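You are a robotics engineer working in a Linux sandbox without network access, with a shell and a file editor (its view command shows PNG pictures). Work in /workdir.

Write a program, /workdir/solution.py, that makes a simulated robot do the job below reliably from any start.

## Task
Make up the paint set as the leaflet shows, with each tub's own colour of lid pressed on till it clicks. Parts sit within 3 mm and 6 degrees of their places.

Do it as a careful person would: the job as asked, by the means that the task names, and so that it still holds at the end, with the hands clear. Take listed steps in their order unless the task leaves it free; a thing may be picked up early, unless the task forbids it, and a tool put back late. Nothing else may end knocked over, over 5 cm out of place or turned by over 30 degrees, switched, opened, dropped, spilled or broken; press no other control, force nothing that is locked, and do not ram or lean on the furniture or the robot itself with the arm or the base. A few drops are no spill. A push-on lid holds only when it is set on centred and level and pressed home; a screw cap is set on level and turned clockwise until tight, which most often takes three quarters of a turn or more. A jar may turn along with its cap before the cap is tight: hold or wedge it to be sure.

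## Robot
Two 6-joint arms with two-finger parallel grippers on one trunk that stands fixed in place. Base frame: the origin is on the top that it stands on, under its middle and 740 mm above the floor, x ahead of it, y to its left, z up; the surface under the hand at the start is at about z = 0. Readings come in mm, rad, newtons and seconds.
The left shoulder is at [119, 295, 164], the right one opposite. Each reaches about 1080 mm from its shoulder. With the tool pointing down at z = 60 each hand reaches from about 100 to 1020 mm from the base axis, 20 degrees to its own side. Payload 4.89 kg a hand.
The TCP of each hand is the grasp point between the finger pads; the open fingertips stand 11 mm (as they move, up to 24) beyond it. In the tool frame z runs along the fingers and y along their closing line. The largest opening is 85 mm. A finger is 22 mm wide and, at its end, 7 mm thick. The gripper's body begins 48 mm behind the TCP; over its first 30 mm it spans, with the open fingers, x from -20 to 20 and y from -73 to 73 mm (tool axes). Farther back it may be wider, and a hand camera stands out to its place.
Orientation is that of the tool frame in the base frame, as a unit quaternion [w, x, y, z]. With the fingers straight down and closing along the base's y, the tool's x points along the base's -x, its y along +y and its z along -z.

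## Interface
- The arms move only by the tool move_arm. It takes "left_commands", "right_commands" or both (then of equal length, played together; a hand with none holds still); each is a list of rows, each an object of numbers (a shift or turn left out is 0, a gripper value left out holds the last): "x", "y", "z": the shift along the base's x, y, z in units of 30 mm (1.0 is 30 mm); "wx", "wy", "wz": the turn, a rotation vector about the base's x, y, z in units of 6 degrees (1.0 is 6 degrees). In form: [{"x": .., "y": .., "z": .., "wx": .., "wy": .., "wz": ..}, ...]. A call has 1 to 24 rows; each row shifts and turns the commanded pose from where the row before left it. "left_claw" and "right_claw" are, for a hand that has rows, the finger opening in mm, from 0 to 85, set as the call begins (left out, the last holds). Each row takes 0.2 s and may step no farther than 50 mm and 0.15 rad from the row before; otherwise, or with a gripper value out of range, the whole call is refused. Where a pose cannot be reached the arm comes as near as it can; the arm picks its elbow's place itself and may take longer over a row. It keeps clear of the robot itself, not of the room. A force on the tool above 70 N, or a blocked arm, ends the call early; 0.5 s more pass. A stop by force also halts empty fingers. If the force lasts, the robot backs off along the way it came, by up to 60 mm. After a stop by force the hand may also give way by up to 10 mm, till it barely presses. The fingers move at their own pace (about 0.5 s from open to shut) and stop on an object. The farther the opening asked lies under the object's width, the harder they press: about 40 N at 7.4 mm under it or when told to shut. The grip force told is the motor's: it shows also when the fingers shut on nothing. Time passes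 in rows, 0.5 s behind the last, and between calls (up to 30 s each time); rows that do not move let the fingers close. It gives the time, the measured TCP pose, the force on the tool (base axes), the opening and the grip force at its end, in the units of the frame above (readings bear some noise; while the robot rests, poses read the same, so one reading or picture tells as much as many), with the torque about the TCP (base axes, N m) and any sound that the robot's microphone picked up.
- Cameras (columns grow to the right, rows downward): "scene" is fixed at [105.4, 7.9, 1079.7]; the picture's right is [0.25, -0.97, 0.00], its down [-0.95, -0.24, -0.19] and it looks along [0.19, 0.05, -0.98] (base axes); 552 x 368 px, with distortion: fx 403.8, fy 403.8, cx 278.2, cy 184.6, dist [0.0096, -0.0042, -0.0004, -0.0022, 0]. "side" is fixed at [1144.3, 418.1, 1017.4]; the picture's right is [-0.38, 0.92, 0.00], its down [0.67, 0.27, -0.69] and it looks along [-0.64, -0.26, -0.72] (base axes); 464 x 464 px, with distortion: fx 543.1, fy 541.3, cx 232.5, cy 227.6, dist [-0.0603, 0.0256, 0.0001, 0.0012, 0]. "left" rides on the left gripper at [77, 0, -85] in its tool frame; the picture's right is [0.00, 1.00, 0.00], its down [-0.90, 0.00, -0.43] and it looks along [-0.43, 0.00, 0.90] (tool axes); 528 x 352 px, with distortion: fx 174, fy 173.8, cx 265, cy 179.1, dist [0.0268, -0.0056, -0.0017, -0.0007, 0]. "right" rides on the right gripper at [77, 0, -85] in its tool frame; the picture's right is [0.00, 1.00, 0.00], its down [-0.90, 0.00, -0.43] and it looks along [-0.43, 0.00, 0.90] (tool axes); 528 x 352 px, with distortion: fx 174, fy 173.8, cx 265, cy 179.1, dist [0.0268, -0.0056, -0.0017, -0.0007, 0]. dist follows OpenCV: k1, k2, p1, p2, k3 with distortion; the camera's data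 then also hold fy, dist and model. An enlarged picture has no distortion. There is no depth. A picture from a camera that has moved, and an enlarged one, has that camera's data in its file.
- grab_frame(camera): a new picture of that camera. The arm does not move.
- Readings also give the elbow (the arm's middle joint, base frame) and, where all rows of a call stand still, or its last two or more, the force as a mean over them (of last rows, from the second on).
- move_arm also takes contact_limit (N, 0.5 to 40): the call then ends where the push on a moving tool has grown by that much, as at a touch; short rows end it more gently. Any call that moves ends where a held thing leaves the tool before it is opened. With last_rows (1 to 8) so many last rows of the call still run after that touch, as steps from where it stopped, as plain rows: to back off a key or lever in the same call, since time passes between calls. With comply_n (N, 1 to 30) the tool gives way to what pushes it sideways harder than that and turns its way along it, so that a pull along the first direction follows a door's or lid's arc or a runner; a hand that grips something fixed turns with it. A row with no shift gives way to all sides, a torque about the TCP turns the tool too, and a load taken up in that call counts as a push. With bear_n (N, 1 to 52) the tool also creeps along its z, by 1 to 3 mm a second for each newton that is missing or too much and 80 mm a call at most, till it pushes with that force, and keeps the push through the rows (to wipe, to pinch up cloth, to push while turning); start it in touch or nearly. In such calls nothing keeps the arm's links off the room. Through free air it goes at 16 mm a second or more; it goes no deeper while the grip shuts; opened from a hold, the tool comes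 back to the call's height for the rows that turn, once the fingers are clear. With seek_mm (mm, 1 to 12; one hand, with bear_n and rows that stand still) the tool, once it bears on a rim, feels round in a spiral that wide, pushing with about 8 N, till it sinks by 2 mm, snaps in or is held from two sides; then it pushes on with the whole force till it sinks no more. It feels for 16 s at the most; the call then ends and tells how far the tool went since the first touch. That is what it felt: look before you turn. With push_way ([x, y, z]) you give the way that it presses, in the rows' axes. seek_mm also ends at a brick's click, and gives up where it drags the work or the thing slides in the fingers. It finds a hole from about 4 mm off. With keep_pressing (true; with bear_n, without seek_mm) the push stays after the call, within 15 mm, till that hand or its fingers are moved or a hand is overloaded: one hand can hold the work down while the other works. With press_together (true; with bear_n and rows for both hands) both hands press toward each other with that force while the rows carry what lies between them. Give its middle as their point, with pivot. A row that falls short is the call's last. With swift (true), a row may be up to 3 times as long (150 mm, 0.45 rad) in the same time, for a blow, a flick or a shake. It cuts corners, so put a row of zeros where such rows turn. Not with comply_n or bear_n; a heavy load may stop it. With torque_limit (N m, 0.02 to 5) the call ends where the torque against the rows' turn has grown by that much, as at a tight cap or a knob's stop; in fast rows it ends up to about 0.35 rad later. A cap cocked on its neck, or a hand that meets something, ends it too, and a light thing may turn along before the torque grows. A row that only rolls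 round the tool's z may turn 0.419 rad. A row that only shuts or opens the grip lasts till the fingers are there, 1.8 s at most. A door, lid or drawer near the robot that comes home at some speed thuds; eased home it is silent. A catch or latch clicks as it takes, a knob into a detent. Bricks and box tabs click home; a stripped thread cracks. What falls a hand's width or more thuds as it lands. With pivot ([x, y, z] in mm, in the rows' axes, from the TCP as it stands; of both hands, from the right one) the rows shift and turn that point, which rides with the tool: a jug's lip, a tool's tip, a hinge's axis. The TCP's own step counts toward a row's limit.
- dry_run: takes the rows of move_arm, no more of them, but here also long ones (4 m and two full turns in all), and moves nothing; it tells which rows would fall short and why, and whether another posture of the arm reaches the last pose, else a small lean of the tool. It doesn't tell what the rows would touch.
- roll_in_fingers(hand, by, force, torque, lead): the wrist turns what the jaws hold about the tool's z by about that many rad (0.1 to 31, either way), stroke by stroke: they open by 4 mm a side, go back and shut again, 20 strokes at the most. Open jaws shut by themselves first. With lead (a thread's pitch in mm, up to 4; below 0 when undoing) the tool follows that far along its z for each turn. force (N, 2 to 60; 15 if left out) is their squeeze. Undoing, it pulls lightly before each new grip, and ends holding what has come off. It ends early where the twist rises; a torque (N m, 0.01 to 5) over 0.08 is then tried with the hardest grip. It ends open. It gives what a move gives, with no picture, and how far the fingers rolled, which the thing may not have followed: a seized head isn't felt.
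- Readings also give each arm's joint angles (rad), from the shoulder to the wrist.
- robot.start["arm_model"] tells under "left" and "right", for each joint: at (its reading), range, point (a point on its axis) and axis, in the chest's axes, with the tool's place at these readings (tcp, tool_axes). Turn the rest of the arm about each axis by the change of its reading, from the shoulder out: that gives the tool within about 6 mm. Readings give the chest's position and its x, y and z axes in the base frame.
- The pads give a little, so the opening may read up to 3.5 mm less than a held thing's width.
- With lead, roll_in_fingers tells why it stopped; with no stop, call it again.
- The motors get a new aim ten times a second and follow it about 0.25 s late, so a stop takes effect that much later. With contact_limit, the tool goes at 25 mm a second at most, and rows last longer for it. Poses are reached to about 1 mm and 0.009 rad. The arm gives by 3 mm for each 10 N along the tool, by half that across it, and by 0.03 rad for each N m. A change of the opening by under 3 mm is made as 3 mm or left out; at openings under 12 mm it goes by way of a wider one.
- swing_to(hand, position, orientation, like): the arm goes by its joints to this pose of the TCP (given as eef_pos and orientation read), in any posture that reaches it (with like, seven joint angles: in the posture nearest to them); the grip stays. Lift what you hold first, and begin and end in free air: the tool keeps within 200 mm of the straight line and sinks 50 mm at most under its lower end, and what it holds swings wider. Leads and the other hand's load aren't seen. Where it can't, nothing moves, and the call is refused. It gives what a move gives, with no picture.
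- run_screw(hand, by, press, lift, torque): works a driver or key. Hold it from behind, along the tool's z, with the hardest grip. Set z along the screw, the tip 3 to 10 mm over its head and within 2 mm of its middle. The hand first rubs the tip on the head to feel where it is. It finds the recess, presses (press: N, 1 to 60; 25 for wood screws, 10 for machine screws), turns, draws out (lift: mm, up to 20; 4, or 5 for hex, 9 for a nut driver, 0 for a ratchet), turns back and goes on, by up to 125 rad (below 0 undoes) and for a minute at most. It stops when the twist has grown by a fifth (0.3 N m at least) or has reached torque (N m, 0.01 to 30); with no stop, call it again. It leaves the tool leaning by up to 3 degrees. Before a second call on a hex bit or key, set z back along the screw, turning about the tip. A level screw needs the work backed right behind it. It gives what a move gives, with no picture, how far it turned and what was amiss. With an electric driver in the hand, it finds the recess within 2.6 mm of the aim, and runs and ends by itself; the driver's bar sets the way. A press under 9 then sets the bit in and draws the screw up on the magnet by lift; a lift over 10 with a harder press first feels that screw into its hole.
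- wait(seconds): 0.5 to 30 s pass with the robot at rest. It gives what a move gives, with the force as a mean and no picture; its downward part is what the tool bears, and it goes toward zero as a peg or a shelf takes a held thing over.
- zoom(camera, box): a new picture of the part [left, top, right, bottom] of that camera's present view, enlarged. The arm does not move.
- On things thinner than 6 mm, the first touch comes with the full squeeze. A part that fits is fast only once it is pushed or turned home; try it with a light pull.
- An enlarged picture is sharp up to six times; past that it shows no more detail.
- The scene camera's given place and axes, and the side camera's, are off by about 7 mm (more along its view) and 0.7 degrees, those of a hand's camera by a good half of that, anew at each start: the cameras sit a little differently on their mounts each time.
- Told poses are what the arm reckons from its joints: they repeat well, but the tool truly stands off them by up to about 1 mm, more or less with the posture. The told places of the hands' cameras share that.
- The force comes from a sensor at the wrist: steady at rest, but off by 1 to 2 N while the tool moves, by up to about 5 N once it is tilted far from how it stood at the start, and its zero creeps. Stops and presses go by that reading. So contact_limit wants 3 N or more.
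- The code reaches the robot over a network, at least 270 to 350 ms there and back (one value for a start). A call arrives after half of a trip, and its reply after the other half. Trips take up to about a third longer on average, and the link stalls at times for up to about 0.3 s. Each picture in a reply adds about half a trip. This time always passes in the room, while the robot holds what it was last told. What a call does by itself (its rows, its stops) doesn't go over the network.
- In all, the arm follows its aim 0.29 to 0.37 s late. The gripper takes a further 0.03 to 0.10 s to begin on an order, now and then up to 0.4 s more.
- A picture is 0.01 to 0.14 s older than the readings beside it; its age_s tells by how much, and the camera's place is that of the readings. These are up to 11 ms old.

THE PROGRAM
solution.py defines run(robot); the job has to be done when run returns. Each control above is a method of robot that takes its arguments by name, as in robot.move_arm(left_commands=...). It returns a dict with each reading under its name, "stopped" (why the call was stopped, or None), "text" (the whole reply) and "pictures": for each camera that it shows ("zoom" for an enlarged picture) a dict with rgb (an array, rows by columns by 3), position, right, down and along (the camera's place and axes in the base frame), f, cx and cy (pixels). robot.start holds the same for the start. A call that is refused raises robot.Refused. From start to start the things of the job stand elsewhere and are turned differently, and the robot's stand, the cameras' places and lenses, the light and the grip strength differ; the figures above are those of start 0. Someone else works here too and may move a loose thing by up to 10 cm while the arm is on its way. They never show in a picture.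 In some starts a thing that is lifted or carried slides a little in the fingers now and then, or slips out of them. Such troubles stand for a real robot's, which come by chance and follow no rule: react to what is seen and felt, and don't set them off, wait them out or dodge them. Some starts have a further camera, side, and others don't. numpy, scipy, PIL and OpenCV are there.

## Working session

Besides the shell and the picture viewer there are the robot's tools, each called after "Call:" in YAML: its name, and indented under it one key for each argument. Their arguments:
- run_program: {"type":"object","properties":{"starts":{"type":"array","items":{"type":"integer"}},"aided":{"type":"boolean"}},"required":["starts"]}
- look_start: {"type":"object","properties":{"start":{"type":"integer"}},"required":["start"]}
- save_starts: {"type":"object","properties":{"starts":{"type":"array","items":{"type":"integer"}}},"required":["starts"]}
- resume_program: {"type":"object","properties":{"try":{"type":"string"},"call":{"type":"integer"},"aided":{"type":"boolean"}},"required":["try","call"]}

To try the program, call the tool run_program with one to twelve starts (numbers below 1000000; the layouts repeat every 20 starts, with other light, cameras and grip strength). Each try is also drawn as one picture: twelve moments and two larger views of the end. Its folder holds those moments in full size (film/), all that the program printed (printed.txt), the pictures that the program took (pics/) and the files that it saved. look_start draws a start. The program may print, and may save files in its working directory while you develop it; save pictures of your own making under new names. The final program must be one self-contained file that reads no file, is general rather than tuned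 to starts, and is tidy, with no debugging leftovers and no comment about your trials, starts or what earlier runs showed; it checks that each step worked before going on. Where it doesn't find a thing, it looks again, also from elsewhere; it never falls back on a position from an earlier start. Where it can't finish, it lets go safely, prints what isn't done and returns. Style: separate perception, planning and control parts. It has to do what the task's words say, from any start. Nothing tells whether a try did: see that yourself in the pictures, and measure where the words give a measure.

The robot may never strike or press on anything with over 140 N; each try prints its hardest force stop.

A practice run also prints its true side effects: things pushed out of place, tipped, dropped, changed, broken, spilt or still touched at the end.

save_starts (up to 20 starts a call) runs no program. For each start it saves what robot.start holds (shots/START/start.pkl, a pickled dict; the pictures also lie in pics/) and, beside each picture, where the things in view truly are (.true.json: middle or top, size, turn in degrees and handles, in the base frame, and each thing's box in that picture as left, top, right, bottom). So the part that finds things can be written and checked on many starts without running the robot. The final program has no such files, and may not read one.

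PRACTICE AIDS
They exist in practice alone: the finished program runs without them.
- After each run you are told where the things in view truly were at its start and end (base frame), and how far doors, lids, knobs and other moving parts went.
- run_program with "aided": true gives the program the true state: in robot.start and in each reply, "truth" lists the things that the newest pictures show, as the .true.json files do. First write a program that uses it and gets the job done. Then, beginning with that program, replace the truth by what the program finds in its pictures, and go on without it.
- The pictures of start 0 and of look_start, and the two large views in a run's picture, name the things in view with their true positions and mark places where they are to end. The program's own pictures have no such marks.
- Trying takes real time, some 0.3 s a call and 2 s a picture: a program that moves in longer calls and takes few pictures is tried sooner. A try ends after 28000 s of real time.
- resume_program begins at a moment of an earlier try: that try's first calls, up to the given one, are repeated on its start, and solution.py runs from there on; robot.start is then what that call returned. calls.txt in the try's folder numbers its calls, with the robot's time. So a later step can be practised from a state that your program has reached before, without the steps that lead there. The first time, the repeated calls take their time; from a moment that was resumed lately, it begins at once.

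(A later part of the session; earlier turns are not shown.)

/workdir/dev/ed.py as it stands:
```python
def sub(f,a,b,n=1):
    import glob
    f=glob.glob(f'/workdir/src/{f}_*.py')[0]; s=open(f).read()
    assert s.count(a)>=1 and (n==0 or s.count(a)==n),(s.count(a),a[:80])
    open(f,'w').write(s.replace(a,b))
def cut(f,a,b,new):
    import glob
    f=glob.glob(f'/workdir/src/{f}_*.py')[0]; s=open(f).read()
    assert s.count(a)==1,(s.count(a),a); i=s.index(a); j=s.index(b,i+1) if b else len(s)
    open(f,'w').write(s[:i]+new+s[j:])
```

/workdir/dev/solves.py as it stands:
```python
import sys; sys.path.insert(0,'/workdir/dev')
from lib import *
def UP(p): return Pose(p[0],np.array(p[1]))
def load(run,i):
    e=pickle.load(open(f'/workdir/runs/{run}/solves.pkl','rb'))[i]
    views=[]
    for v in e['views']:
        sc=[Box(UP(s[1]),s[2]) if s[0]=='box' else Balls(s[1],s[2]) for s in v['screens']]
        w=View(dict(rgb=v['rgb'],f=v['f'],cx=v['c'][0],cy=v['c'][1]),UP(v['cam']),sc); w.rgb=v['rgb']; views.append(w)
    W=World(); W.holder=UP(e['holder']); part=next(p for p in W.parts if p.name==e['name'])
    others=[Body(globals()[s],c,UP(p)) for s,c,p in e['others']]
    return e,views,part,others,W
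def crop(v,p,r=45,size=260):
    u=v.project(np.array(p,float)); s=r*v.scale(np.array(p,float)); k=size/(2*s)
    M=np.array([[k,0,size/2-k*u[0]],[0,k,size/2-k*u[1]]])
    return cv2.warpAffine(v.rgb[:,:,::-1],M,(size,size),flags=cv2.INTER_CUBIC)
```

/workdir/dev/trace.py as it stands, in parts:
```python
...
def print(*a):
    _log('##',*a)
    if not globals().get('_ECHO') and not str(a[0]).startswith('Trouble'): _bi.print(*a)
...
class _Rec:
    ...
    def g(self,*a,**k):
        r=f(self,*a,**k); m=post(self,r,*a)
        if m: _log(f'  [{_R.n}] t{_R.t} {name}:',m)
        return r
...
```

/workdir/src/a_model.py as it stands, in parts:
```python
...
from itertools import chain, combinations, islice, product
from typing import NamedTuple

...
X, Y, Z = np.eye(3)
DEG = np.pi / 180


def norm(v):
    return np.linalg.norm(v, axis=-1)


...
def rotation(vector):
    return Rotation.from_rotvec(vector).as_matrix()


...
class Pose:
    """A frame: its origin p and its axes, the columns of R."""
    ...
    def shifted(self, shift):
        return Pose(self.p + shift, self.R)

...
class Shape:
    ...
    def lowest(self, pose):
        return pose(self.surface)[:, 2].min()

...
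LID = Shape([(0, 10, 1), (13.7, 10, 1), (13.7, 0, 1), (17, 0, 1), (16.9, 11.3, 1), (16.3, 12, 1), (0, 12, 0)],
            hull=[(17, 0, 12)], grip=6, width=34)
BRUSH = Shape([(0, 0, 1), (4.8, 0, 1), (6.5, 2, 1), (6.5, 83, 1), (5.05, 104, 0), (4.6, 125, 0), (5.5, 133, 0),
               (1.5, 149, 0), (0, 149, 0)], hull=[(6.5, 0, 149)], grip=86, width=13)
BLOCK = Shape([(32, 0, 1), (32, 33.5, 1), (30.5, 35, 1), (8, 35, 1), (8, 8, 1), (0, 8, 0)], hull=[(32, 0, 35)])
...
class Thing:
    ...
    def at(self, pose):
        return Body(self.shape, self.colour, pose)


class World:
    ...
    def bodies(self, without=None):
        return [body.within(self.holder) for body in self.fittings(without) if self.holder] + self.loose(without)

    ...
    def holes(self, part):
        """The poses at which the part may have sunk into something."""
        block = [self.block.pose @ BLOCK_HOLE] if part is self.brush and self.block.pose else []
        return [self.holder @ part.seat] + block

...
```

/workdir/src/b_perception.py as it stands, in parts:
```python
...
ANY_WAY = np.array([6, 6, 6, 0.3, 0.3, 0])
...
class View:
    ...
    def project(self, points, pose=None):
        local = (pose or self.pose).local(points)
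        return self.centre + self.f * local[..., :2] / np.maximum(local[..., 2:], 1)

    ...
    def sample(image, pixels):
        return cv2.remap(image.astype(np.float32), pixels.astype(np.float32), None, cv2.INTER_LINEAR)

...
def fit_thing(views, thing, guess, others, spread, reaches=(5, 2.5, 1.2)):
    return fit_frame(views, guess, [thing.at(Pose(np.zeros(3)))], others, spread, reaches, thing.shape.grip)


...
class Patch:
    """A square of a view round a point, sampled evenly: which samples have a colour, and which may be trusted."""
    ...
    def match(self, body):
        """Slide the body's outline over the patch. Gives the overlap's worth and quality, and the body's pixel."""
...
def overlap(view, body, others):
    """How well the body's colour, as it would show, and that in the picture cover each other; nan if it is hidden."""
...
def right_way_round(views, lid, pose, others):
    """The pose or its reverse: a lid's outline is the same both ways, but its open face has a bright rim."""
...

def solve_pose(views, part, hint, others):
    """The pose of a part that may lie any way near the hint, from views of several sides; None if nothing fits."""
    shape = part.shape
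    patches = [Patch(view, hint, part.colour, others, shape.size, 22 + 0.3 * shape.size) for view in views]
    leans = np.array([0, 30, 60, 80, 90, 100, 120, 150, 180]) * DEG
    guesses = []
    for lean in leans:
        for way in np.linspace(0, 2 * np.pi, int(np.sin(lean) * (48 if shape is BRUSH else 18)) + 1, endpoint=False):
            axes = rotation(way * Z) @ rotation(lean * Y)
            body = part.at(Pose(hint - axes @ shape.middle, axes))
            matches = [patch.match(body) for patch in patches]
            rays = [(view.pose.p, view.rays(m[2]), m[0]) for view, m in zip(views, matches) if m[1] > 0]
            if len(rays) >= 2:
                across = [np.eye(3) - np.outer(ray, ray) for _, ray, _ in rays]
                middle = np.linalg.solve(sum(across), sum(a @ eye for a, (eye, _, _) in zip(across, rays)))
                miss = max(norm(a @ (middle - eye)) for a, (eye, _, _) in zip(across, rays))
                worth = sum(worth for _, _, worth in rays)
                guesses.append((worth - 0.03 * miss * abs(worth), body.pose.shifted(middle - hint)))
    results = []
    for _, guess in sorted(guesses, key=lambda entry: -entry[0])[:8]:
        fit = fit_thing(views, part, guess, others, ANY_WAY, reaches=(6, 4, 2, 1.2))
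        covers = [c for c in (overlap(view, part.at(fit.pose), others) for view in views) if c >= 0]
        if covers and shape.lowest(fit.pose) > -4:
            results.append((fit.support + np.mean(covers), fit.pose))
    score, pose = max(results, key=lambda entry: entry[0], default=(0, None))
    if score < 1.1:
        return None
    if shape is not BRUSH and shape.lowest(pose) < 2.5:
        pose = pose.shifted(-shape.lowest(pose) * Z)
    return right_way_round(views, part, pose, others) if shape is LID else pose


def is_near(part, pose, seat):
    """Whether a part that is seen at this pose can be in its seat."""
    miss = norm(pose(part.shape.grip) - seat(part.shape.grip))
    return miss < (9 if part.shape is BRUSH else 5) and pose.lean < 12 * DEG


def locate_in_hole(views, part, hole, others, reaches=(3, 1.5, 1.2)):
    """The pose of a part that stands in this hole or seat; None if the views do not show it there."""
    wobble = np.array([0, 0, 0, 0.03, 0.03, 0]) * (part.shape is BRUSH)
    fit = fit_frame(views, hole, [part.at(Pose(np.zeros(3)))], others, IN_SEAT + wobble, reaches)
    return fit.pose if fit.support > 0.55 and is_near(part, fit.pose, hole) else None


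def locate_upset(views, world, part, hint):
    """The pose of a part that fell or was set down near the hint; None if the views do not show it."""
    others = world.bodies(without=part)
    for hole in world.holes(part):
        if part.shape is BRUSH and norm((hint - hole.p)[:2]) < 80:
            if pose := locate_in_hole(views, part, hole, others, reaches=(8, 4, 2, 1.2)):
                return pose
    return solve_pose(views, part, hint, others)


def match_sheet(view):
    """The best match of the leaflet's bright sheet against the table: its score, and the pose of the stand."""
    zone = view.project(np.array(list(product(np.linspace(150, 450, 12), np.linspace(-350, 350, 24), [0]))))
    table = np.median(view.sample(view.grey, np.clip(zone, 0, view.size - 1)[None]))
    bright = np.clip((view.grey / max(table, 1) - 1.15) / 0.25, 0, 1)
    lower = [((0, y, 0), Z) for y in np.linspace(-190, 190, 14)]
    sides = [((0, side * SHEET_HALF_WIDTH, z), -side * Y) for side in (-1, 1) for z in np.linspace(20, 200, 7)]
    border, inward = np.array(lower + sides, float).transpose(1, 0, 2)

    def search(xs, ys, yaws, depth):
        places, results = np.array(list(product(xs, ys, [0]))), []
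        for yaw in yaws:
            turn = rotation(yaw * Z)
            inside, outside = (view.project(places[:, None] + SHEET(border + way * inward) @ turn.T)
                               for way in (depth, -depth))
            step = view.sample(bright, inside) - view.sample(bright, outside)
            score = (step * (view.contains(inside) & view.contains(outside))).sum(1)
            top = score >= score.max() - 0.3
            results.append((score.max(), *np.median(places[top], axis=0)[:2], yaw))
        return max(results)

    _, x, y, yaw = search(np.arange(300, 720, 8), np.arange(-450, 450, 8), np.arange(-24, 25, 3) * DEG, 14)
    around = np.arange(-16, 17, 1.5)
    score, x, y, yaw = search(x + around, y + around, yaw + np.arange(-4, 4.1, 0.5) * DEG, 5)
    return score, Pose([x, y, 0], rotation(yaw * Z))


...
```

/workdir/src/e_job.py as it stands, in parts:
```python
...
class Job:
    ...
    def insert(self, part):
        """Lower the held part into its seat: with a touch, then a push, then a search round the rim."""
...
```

View /workdir/tmp/o.png

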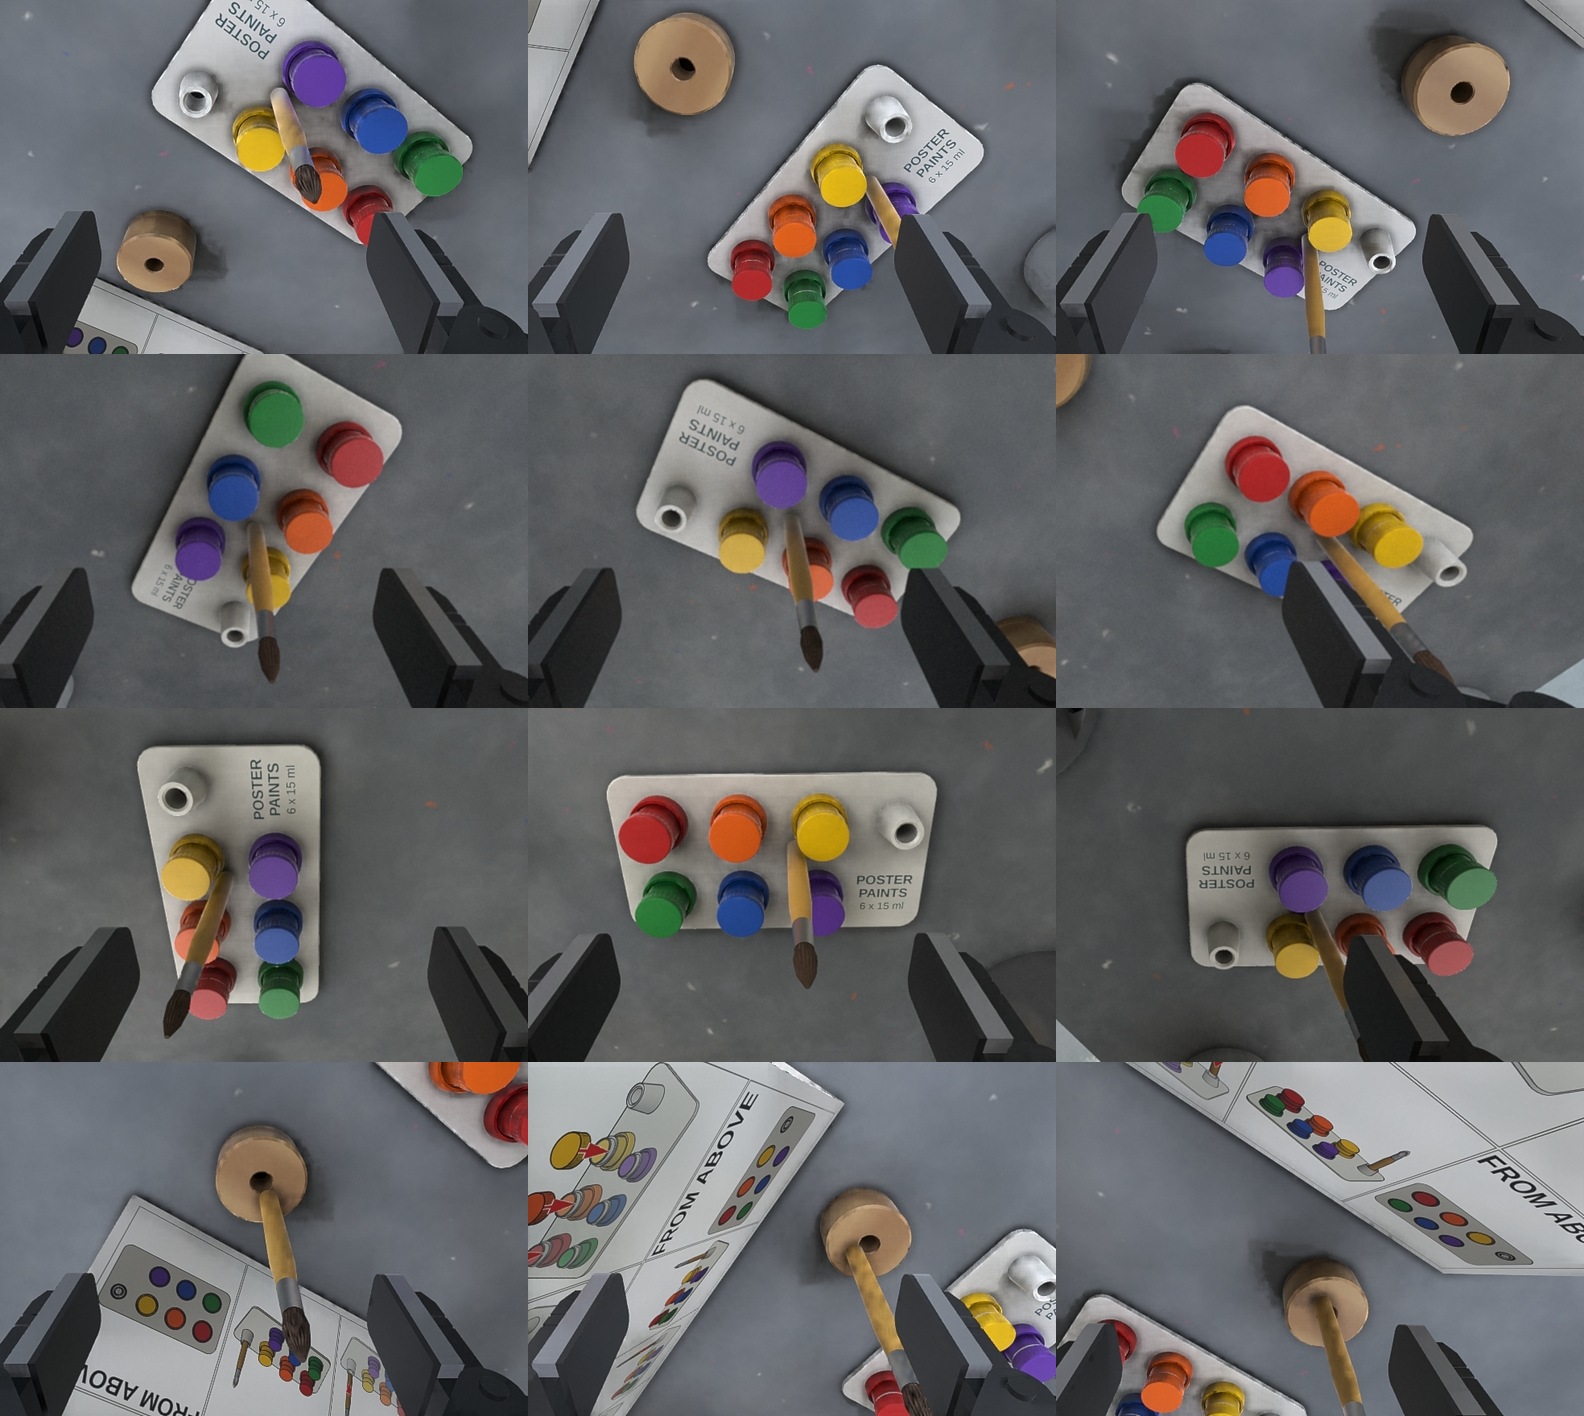

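```bash
cd /workdir; cat > tmp/e3.py <<'EOF'
import sys; sys.path.insert(0,'dev')
from ed import *
cut('b','def solve_pose(views, part, hint, others):','def is_near(','''def solve_pose(views, part, hint, others):
    """The best fit of a part that may lie any way near the hint, from views of several sides: (score, pose)."""
    shape = part.shape
    patches = [Patch(view, hint, part.colour, others, shape.size, 22 + 0.3 * shape.size) for view in views]
    leans = np.array([0, 30, 60, 80, 90, 100, 120, 150, 180]) * DEG
    guesses = []
    for lean in leans:
        for way in np.linspace(0, 2 * np.pi, int(np.sin(lean) * (48 if shape is BRUSH else 18)) + 1, endpoint=False):
            axes = rotation(way * Z) @ rotation(lean * Y)
            body = part.at(Pose(hint - axes @ shape.middle, axes))
            matches = [patch.match(body) for patch in patches]
            rays = [(view.pose.p, view.rays(m[2]), m[0]) for view, m in zip(views, matches) if m[1] > 0]
            if len(rays) >= 2:
                across = [np.eye(3) - np.outer(ray, ray) for _, ray, _ in rays]
                middle = np.linalg.solve(sum(across), sum(a @ eye for a, (eye, _, _) in zip(across, rays)))
                miss = max(norm(a @ (middle - eye)) for a, (eye, _, _) in zip(across, rays))
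                worth = sum(worth for _, _, worth in rays)
                guesses.append((worth - 0.03 * miss * abs(worth), body.pose.shifted(middle - hint)))
    results = []
    for _, guess in sorted(guesses, key=first, reverse=True)[:8]:
        fit = fit_thing(views, part, guess, others, ANY_WAY, reaches=(6, 4, 2, 1.2))
        covers = [c for c in (overlap(view, part.at(fit.pose), others) for view in views) if c >= 0]
        if covers and shape.lowest(fit.pose) > -4:
            results.append((fit.support + np.mean(covers), fit.pose))
    return max(results, key=first, default=(0, None))


def likeliest_column(views, part, hint, others):
    """The middle of the part if it stands upright near the hint: where its colour fills a column in all the views."""
    around = np.arange(-108, 109, 3.0)
    columns = hint * [1, 1, 0] + np.array(list(product(around, around, [0])))
    points = columns[:, None] + np.linspace(50, 100, 8)[:, None] * Z
    votes = []
    for view in views:
        patch = Patch(view, hint, part.colour, others, part.shape.size, 120)
        cells = (view.project(points) - patch.pixels[0, 0]) / (patch.pixels[1, 1] - patch.pixels[0, 0])
        votes.append(view.sample(patch.coloured + 0.3 * ~patch.open, cells).mean(1))
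    return columns[np.sqrt(votes).sum(0).argmax()] + 85 * Z


''')
cut('b','''    others = world.bodies(without=part)
    for hole in world.holes(part):''','def match_sheet','''    shape, hints, others = part.shape, [hint], world.bodies(without=part)
    if shape is BRUSH:
        for hole in (hole for hole in world.holes(part) if norm((hint - hole.p)[:2]) < 80):
            if pose := locate_in_hole(views, part, hole, others, reaches=(8, 4, 2, 1.2)):
                return pose
        hints.append(likeliest_column(views, part, hint, others))
    score, pose = max((solve_pose(views, part, hint, others) for hint in hints), key=first)
    if score < 1.1:
        return None
    if shape is not BRUSH and shape.lowest(pose) < 2.5:
        pose = pose.shifted(-shape.lowest(pose) * Z)
    return right_way_round(views, part, pose, others) if shape is LID else pose


''')
sub('a','''def norm(v):''','''first = itemgetter(0)


def norm(v):''')
sub('a','''DEG = np.pi / 180


first''','''DEG = np.pi / 180
first''')
sub('a','from typing import','from operator import itemgetter\nfrom typing import')
EOF
python3 tmp/e3.py; grep -n "entry\[\|option\[\|\bfirst\b" src/*.py | cut -c1-170
cat > tmp/t12.py <<'EOF'
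import sys; sys.path.insert(0,'dev')
from solves import *
from multiprocessing import Pool
def job(a):
    e,views,part,others,W=load(*a); c=np.array(e['truth']['centre']); t=time.time()
    h=likeliest_column(views,part,e['hint'],others); t1=time.time()-t
    r=[solve_pose(views,part,x,others) for x in (e['hint'],h)]
    return f"{a[0][4:]} {a[1]} tilt{e['truth']['tilt']} hintoff {norm((e['hint']-c)[:2]):.0f} col {norm((h-c)[:2]):.0f} | "+' '.join(f"{s:.2f}/{norm(p(BRUSH.middle)-c) if p else -1:.0f}" for s,p in r)+f' {t1:.1f} {time.time()-t:.0f}s'
if __name__=='__main__':
    for l in Pool(2).imap(job,pickle.load(open('tmp/cases.pkl','rb'))): print(l,flush=True)
EOF
OMP_NUM_THREADS=1 timeout 560 python3 tmp/t12.py
```

```text
src/a_model.py:24:first = itemgetter(0)
src/b_perception.py:11:# How far a first guess may be off, along and about a thing's own axes.
src/b_perception.py:84:                first = run < depth[near]
src/b_perception.py:85:                depth[near[first]], colours[near[first]] = run[first], np.where(coloured[first], body.colour, GREY)
src/b_perception.py:277:    for _, matched, guess in sorted(guesses, key=lambda entry: entry[0])[:4]:
src/b_perception.py:290:        return max(found, key=lambda entry: entry[0], default=(-np.inf, np.nan, None))
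src/b_perception.py:307:    for _, _, pose, thing in sorted((entry for entry in found if entry[1] > 0.68), key=lambda entry: -entry[1]):
src/b_perception.py:322:    """Patches of colour that no known thing accounts for, largest first: (area, colour, place)."""
src/b_perception.py:330:    return sorted(strays, key=lambda entry: -entry[0])
src/b_perception.py:377:    for _, guess in sorted(guesses, key=first, reverse=True)[:8]:
src/b_perception.py:382:    return max(results, key=first, default=(0, None))
src/b_perception.py:419:    score, pose = max((solve_pose(views, part, hint, others) for hint in hints), key=first)
src/b_perception.py:456:    score, pose = max(map(match_sheet, views), key=lambda entry: entry[0], default=(0, None))
src/c_planning.py:112:    """From (room, choice) pairs in order of preference: the first with ample room, else the best that fits at all."""
src/c_planning.py:168:            first = next(self.direct_routes(arm, start, middle, gap, min(height, high), **carrying), None)
src/c_planning.py:169:            if first:
src/c_planning.py:170:                yield from (first + second for second in
src/c_planning.py:174:        """Free ways from start to goal, the roomy ones first: straight up to the height or more, across, and down."""
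src/c_planning.py:190:        yield from (path for _, path in sorted(tight, key=lambda entry: -entry[0]))
src/c_planning.py:202:                first = variants[0][1]
src/c_planning.py:203:                if arm.posture(first) and not self.was_refused(arm, first):
src/c_planning.py:204:                    effort = self.effort(arm, tools[arm], first) + 1.5 * (arm is not active)
src/c_planning.py:206:            return sorted(found, key=lambda option: option[0])
src/c_planning.py:262:        """Clear places on the table that both arms reach: the handiest first, those used before last."""
src/d_control.py:103:        for first in range(0, len(path), 24):
src/d_control.py:104:            piece = path[first:first + 24]
src/e_job.py:89:        for first in product((0, 0.44), repeat=2):
src/e_job.py:90:            box = [*(low + np.array(first) * (high - low)), *(low + (np.array(first) + 0.56) * (high - low))]
src/e_job.py:102:        """Views of the table, first round a point and then farther and farther off."""
start62 0 tilt0 hintoff 29 col 5 | 1.59/1 1.60/1 0.3 11s
start62 1 tilt0 hintoff 19 col 4 | 1.64/1 0.53/26 0.3 11s
start62 2 tilt90 hintoff 28 col 41 | 1.86/1 1.86/1 0.3 10s
start62 3 tilt90 hintoff 31 col 24 | 1.82/1 1.82/1 0.2 10s
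start62 4 tilt90 hintoff 17 col 20 | 1.78/1 1.78/1 0.3 10s
start62 5 tilt90 hintoff 16 col 23 | 1.83/2 1.83/2 0.2 10s
start62 6 tilt90 hintoff 31 col 52 | 1.81/3 1.67/45 0.3 11s
start62 7 tilt95 hintoff 27 col 76 | 1.78/2 1.56/51 0.3 11s
start62 8 tilt90 hintoff 17 col 167 | 1.90/2 0.08/171 0.3 10s
start62 9 tilt90 hintoff 29 col 149 | 1.87/2 0.11/126 0.3 10s
start62 10 tilt0 hintoff 26 col 5 | 1.62/1 1.61/1 0.3 12s
start62 11 tilt0 hintoff 17 col 6 | 1.56/1 1.04/7 0.3 12s
start62 12 tilt0 hintoff 21 col 4 | 1.81/1 0.65/41 0.3 11s
start64 0 tilt1 hintoff 66 col 3 | 0.71/53 1.57/1 0.3 11s
start64 1 tilt1 hintoff 26 col 6 | 1.19/12 1.19/12 0.3 11s
start64 2 tilt0 hintoff 36 col 5 | 0.59/12 1.40/0 0.3 11s
start64 3 tilt0 hintoff 99 col 4 | 0.00/-1 1.44/0 0.3 11s
start64 5 tilt0 hintoff 10 col 4 | 0.74/33 1.55/1 0.3 11s
start64 6 tilt0 hintoff 50 col 12 | 0.49/37 0.88/25 0.3 11s
start64 7 tilt0 hintoff 70 col 5 | 0.46/47 1.52/1 0.3 11s
start64 8 tilt0 hintoff 23 col 6 | 0.70/33 1.18/11 0.3 11s
start64 9 tilt0 hintoff 24 col 6 | 1.54/1 0.92/28 0.3 11s
start64 10 tilt0 hintoff 44 col 4 | 0.65/45 1.85/1 0.3 11s
start64 11 tilt0 hintoff 11 col 7 | 1.66/1 1.66/1 0.3 11s
start64 12 tilt0 hintoff 47 col 9 | 0.91/55 1.69/1 0.3 12s
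start64 13 tilt0 hintoff 12 col 8 | 1.67/1 1.44/6 0.3 12s
start64 14 tilt0 hintoff 48 col 7 | 0.91/55 1.76/0 0.2 12s
start64 15 tilt0 hintoff 12 col 5 | 1.76/1 1.74/1 0.3 12s
start64 16 tilt0 hintoff 47 col 8 | 0.95/53 1.65/2 0.2 11s
start64 17 tilt0 hintoff 12 col 8 | 1.95/0 1.66/3 0.3 11s
start64 18 tilt0 hintoff 47 col 9 | 0.89/52 1.87/1 0.2 11s
start64 19 tilt0 hintoff 12 col 5 | 1.76/1 1.76/1 0.3 11s
start64 20 tilt0 hintoff 47 col 10 | 0.89/53 1.91/0 0.2 11s
start64 21 tilt0 hintoff 12 col 8 | 1.79/1 1.79/1 0.2 11s
start66 0 tilt0 hintoff 8 col 10 | 0.17/31 0.69/30 0.3 11s
start66 1 tilt0 hintoff 35 col 5 | 1.16/21 1.39/13 0.3 12s
start66 2 tilt0 hintoff 10 col 7 | 0.83/46 1.12/14 0.3 11s
start66 3 tilt0 hintoff 90 col 6 | 0.14/50 0.65/15 0.3 11s
start66 4 tilt0 hintoff 38 col 6 | 0.00/-1 0.72/23 0.3 11s
start66 5 tilt0 hintoff 107 col 6 | 0.00/-1 1.38/11 0.3 11s
start66 6 tilt0 hintoff 44 col 47 | 0.42/24 0.74/24 0.3 11s
start66 7 tilt0 hintoff 35 col 10 | 0.62/50 0.84/38 0.3 11s
start66 8 tilt0 hintoff 108 col 10 | 0.35/78 0.88/21 0.3 11s
start66 9 tilt0 hintoff 89 col 3 | 0.96/50 1.31/8 0.3 11s
start66 10 tilt0 hintoff 16 col 13 | 1.25/35 0.79/30 0.2 11s
start66 11 tilt0 hintoff 32 col 7 | 0.56/40 0.82/48 0.3 11s
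start66 16 tilt0 hintoff 88 col 8 | 1.04/55 1.07/9 0.3 10s
start66 17 tilt0 hintoff 19 col 8 | 1.93/0 1.93/0 0.3 11s
start66 18 tilt0 hintoff 17 col 0 | 1.43/1 0.69/54 0.2 11s
start66 19 tilt90 hintoff 25 col 44 | 1.77/1 1.79/1 0.2 11s
start68 0 tilt0 hintoff 21 col 3 | 1.70/1 1.70/1 0.3 11s
start68 1 tilt90 hintoff 28 col 78 | 1.90/1 1.77/45 0.3 10s
start68 2 tilt16 hintoff 41 col 7 | 1.37/1 0.77/31 0.3 11s
start68 3 tilt0 hintoff 38 col 4 | 0.75/50 1.80/0 0.3 11s
start68 4 tilt0 hintoff 8 col 5 | 1.57/0 0.81/13 0.3 11s
start81 0 tilt94 hintoff 19 col 91 | 1.83/0 1.56/53 0.3 11s
start81 1 tilt90 hintoff 24 col 40 | 1.92/1 1.92/1 0.3 10s
start81 2 tilt90 hintoff 30 col 182 | 1.88/1 0.10/207 0.3 10s
start81 3 tilt0 hintoff 30 col 9 | 0.47/31 0.92/24 0.3 11s
start81 4 tilt0 hintoff 62 col 5 | 0.33/33 1.22/15 0.3 11s
start81 6 tilt0 hintoff 6 col 16 | 0.69/42 1.21/12 0.3 11s
start81 7 tilt0 hintoff 54 col 5 | 0.57/31 0.76/54 0.3 11s
start81 8 tilt0 hintoff 96 col 3 | 0.00/-1 1.17/4 0.3 11s
start81 9 tilt0 hintoff 36 col 5 | 0.00/-1 0.62/36 0.3 11s
start81 10 tilt0 hintoff 93 col 29 | 0.39/53 0.36/46 0.3 11s
start81 11 tilt0 hintoff 74 col 5 | 0.16/69 1.29/17 0.3 12s
start81 12 tilt0 hintoff 10 col 7 | 1.66/1 0.88/7 0.3 11s
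start81 13 tilt0 hintoff 35 col 5 | 1.58/0 0.63/45 0.3 12s
start81 14 tilt0 hintoff 11 col 4 | 0.47/45 1.27/10 0.3 12s
start87 0 tilt0 hintoff 15 col 3 | 1.52/1 1.53/0 0.4 12s
start87 1 tilt90 hintoff 20 col 50 | 1.89/0 1.89/0 0.4 11s
start87 2 tilt0 hintoff 21 col 3 | 1.68/1 1.69/1 0.3 11s
start87 3 tilt0 hintoff 20 col 4 | 1.68/1 1.67/1 0.3 11s
```

```bash
cd /workdir; cat > tmp/e4.py <<'EOF'
import sys; sys.path.insert(0,'dev')
from ed import *
cut('b','def solve_pose(views, part, hint, others):','def is_near(','''def fallen_guesses(views, part, hint, others):
    """The likeliest poses of a part that may lie any way near the hint, from its outlines in views of several sides."""
    shape = part.shape
    patches = [Patch(view, hint, part.colour, others, shape.size, 22 + 0.3 * shape.size) for view in views]
    guesses = []
    for lean in np.array([0, 30, 60, 80, 90, 100, 120, 150, 180]) * DEG:
        for way in np.linspace(0, 2 * np.pi, int(np.sin(lean) * (48 if shape is BRUSH else 18)) + 1, endpoint=False):
            axes = rotation(way * Z) @ rotation(lean * Y)
            body = part.at(Pose(hint - axes @ shape.middle, axes))
            matches = [patch.match(body) for patch in patches]
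            rays = [(view.pose.p, view.rays(m[2]), m[0]) for view, m in zip(views, matches) if m[1] > 0]
            if len(rays) >= 2:
                across = [np.eye(3) - np.outer(ray, ray) for _, ray, _ in rays]
                middle = np.linalg.solve(sum(across), sum(a @ eye for a, (eye, _, _) in zip(across, rays)))
                miss = max(norm(a @ (middle - eye)) for a, (eye, _, _) in zip(across, rays))
                worth = sum(worth for _, _, worth in rays)
                guesses.append((worth - 0.03 * miss * abs(worth), body.pose.shifted(middle - hint)))
    return [pose for _, pose in sorted(guesses, key=by_score, reverse=True)[:8]]


def standing_guesses(views, brush, hint, others):
    """The likeliest poses of the brush upright near the hint: where its colour fills a column in all the views."""
    around = np.arange(-108, 109, 3.0)
    feet = hint * [1, 1, 0] + np.array(list(product(around, around, [0])))
    columns = feet[:, None] + np.linspace(50, 100, 8)[:, None] * Z
    votes, guesses = 0, []
    for view in views:
        patch = Patch(view, hint, brush.colour, others, BRUSH.size, 120)
        cells = (view.project(columns) - patch.pixels[0, 0]) / (patch.pixels[1, 1] - patch.pixels[0, 0])
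        votes = votes + np.sqrt(view.sample(patch.coloured + 0.3 * ~patch.open, cells).mean(1))
    for _ in range(4):
        foot = feet[votes.argmax()]
        votes[norm(feet - foot) < 7] = 0
        guesses += [Pose(foot + height * Z) for height in (7, BLOCK.height + 2)]
    return guesses


def best_pose(views, part, guesses, others):
    """The best of the fits from these guesses; None if none is good."""
    results = []
    for guess in guesses:
        fit = fit_thing(views, part, guess, others, ANY_WAY, reaches=(6, 4, 2, 1.2))
        covers = [c for c in (overlap(view, part.at(fit.pose), others) for view in views) if c >= 0]
        if covers and part.shape.lowest(fit.pose) > -4:
            results.append((fit.support + np.mean(covers), fit.pose))
    score, pose = max(results, key=by_score, default=(0, None))
    return pose if score >= 1.1 else None


''')
cut('b','''    shape, hints, others = part.shape, [hint], world.bodies(without=part)''','def match_sheet','''    others = world.bodies(without=part)
    if part.shape is BRUSH:
        for hole in (hole for hole in world.holes(part) if norm((hint - hole.p)[:2]) < 80):
            if pose := locate_in_hole(views, part, hole, others, reaches=(8, 4, 2, 1.2)):
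                return pose
        guesses = fallen_guesses(views, part, hint, others) + standing_guesses(views, part, hint, others)
        return best_pose(views, part, guesses, others)
    pose = best_pose(views, part, fallen_guesses(views, part, hint, others), others)
    if pose and part.shape.lowest(pose) < 2.5:
        pose = pose.shifted(-part.shape.lowest(pose) * Z)
    return right_way_round(views, part, pose, others) if pose and part.shape is LID else pose


''')
sub('a','first = itemgetter(0)','by_score = itemgetter(0)')
sub('b','key=lambda entry: entry[0]','key=by_score',0)
sub('b','key=lambda entry: -entry[0]','key=by_score, reverse=True',0)
sub('c','key=lambda entry: -entry[0]','key=by_score, reverse=True',0)
sub('c','key=lambda option: option[0]','key=by_score',0)
EOF
python3 tmp/e4.py
cat > tmp/t12.py <<'EOF'
import sys; sys.path.insert(0,'dev')
from solves import *
from multiprocessing import Pool
def scored(views,part,g,others,spread,reaches):
    fit=fit_thing(views,part,g,others,spread,reaches=reaches)
    covers=[c for c in (overlap(view, part.at(fit.pose), others) for view in views) if c >= 0]
    return fit.support+(np.mean(covers) if covers else 0),fit.pose,fit.support
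def job(a):
    e,views,part,others,W=load(*a); c=np.array(e['truth']['centre']); t=time.time()
    G=standing_guesses(views,part,e['hint'],others); out=[]
    for spread,reaches in ((ANY_WAY,(6,4,2,1.2)),(np.array([6,6,3,.01,.01,0]),(8,4,2,1.2))):
        s,p,su=max((scored(views,part,g,others,spread,reaches) for g in G),key=by_score)
        out.append(f"{s:.2f}({su:.2f})/{norm(p(BRUSH.middle)-c):.0f} l{np.degrees(p.lean):.0f}")
    return f"{a[0][4:]} {a[1]} tilt{e['truth']['tilt']} col {[round(norm((g.p-c)[:2])) for g in G[::2]]} | "+'   '.join(out)
if __name__=='__main__':
    C=[a for a in pickle.load(open('tmp/cases.pkl','rb')) if a[0][-2:] in('66','81') or a[0][-2:]=='64' and a[1]<12 or a[0][-2:]=='68']
    for l in Pool(2).imap(job,C): print(l,flush=True)
EOF
OMP_NUM_THREADS=1 timeout 560 python3 tmp/t12.py
```

```text
start64 0 tilt1 col [3, 6, 10, 15] | 1.57(0.64)/1 l1   1.56(0.62)/2 l2
start64 1 tilt1 col [6, 3, 11, 13] | 1.29(0.51)/1 l1   1.30(0.51)/1 l1
start64 2 tilt0 col [5, 3, 11, 13] | 1.41(0.57)/0 l0   1.41(0.57)/0 l0
start64 3 tilt0 col [4, 7, 12, 21] | 1.44(0.73)/0 l0   1.44(0.73)/0 l0
start64 5 tilt0 col [4, 5, 9, 18] | 1.55(0.71)/1 l0   1.55(0.72)/1 l0
start64 6 tilt0 col [12, 25, 5, 7] | 1.44(0.66)/1 l0   1.44(0.66)/1 l0
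start64 7 tilt0 col [5, 6, 13, 5] | 1.52(0.67)/1 l0   1.53(0.67)/1 l0
start64 8 tilt0 col [6, 2, 11, 20] | 1.37(0.58)/1 l1   1.36(0.57)/1 l1
start64 9 tilt0 col [6, 4, 6, 15] | 1.54(0.73)/1 l0   1.54(0.73)/1 l0
start64 10 tilt0 col [4, 7, 5, 34] | 1.84(0.92)/1 l1   1.85(0.92)/1 l0
start64 11 tilt0 col [7, 5, 12, 6] | 1.66(0.73)/1 l0   1.67(0.76)/0 l1
start66 0 tilt0 col [10, 4, 13, 22] | 1.53(0.59)/1 l1   1.48(0.56)/2 l0
start66 1 tilt0 col [5, 7, 9, 16] | 1.56(0.68)/1 l1   1.57(0.68)/1 l1
start66 2 tilt0 col [7, 4, 11, 19] | 1.50(0.54)/2 l0   1.48(0.52)/2 l0
start66 3 tilt0 col [6, 10, 4, 8] | 1.68(0.77)/1 l0   1.67(0.76)/1 l0
start66 4 tilt0 col [6, 7, 4, 48] | 1.55(0.70)/1 l0   1.55(0.70)/1 l0
start66 5 tilt0 col [6, 6, 4, 9] | 1.53(0.58)/1 l0   1.52(0.57)/1 l0
start66 6 tilt0 col [47, 39, 55, 19] | 0.85(0.24)/47 l7   0.75(0.15)/50 l1
start66 7 tilt0 col [10, 4, 8, 5] | 1.71(0.77)/1 l0   1.71(0.77)/1 l0
start66 8 tilt0 col [10, 5, 5, 14] | 1.67(0.75)/1 l0   1.66(0.75)/1 l0
start66 9 tilt0 col [3, 8, 6, 16] | 1.70(0.81)/2 l1   1.71(0.81)/2 l1
start66 10 tilt0 col [13, 11, 3, 7] | 1.63(0.69)/1 l0   1.64(0.69)/1 l0
start66 11 tilt0 col [7, 14, 5, 6] | 1.63(0.72)/3 l0   1.63(0.74)/1 l0
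start66 16 tilt0 col [8, 2, 8, 7] | 1.94(1.00)/1 l0   1.95(1.00)/1 l0
start66 17 tilt0 col [8, 6, 5, 7] | 1.93(0.99)/0 l0   1.93(0.99)/0 l0
start66 18 tilt0 col [0, 9, 10, 42] | 1.51(0.75)/1 l0   1.51(0.76)/1 l0
start66 19 tilt90 col [44, 36, 25, 53] | 0.32(0.12)/103 l12   0.46(0.17)/73 l2
start68 0 tilt0 col [3, 7, 16, 24] | 1.70(0.88)/1 l0   1.70(0.88)/1 l0
start68 1 tilt90 col [78, 68, 59, 89] | 1.21(0.50)/130 l11   1.08(0.44)/96 l8
start68 2 tilt16 col [7, 4, 11, 21] | 1.41(0.69)/1 l16   0.75(0.28)/11 l2
start68 3 tilt0 col [4, 5, 18, 9] | 1.80(0.91)/0 l0   1.80(0.91)/0 l0
start68 4 tilt0 col [5, 5, 6, 12] | 1.57(0.75)/0 l0   1.57(0.75)/0 l0
start81 0 tilt94 col [91, 82, 74, 70] | 0.98(0.38)/107 l2   0.79(0.38)/105 l2
start81 1 tilt90 col [40, 59, 44, 49] | 0.47(0.28)/93 l9   0.33(0.15)/91 l0
start81 2 tilt90 col [182, 174, 176, 170] | 0.00(0.00)/197 l0   0.01(0.01)/186 l0
start81 3 tilt0 col [9, 18, 6, 3] | 1.58(0.69)/1 l1   1.57(0.69)/1 l1
start81 4 tilt0 col [5, 5, 6, 9] | 1.71(0.77)/1 l0   1.70(0.76)/1 l0
start81 6 tilt0 col [16, 5, 4, 26] | 1.43(0.62)/1 l0   1.43(0.61)/1 l0
start81 7 tilt0 col [5, 5, 11, 13] | 1.65(0.74)/1 l0   1.65(0.74)/1 l0
start81 8 tilt0 col [3, 5, 12, 23] | 1.61(0.70)/1 l0   1.62(0.71)/1 l0
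start81 9 tilt0 col [5, 4, 13, 20] | 1.54(0.63)/1 l0   1.54(0.63)/0 l0
start81 10 tilt0 col [29, 21, 5, 37] | 0.60(0.19)/35 l3   0.64(0.20)/35 l2
start81 11 tilt0 col [5, 5, 12, 13] | 1.48(0.55)/0 l0   1.49(0.55)/0 l0
start81 12 tilt0 col [7, 5, 5, 17] | 1.66(0.72)/1 l0   1.66(0.72)/1 l0
start81 13 tilt0 col [5, 5, 13, 6] | 1.59(0.71)/1 l0   1.60(0.71)/0 l0
start81 14 tilt0 col [4, 5, 17, 26] | 1.62(0.69)/2 l0   1.62(0.70)/2 l0
```

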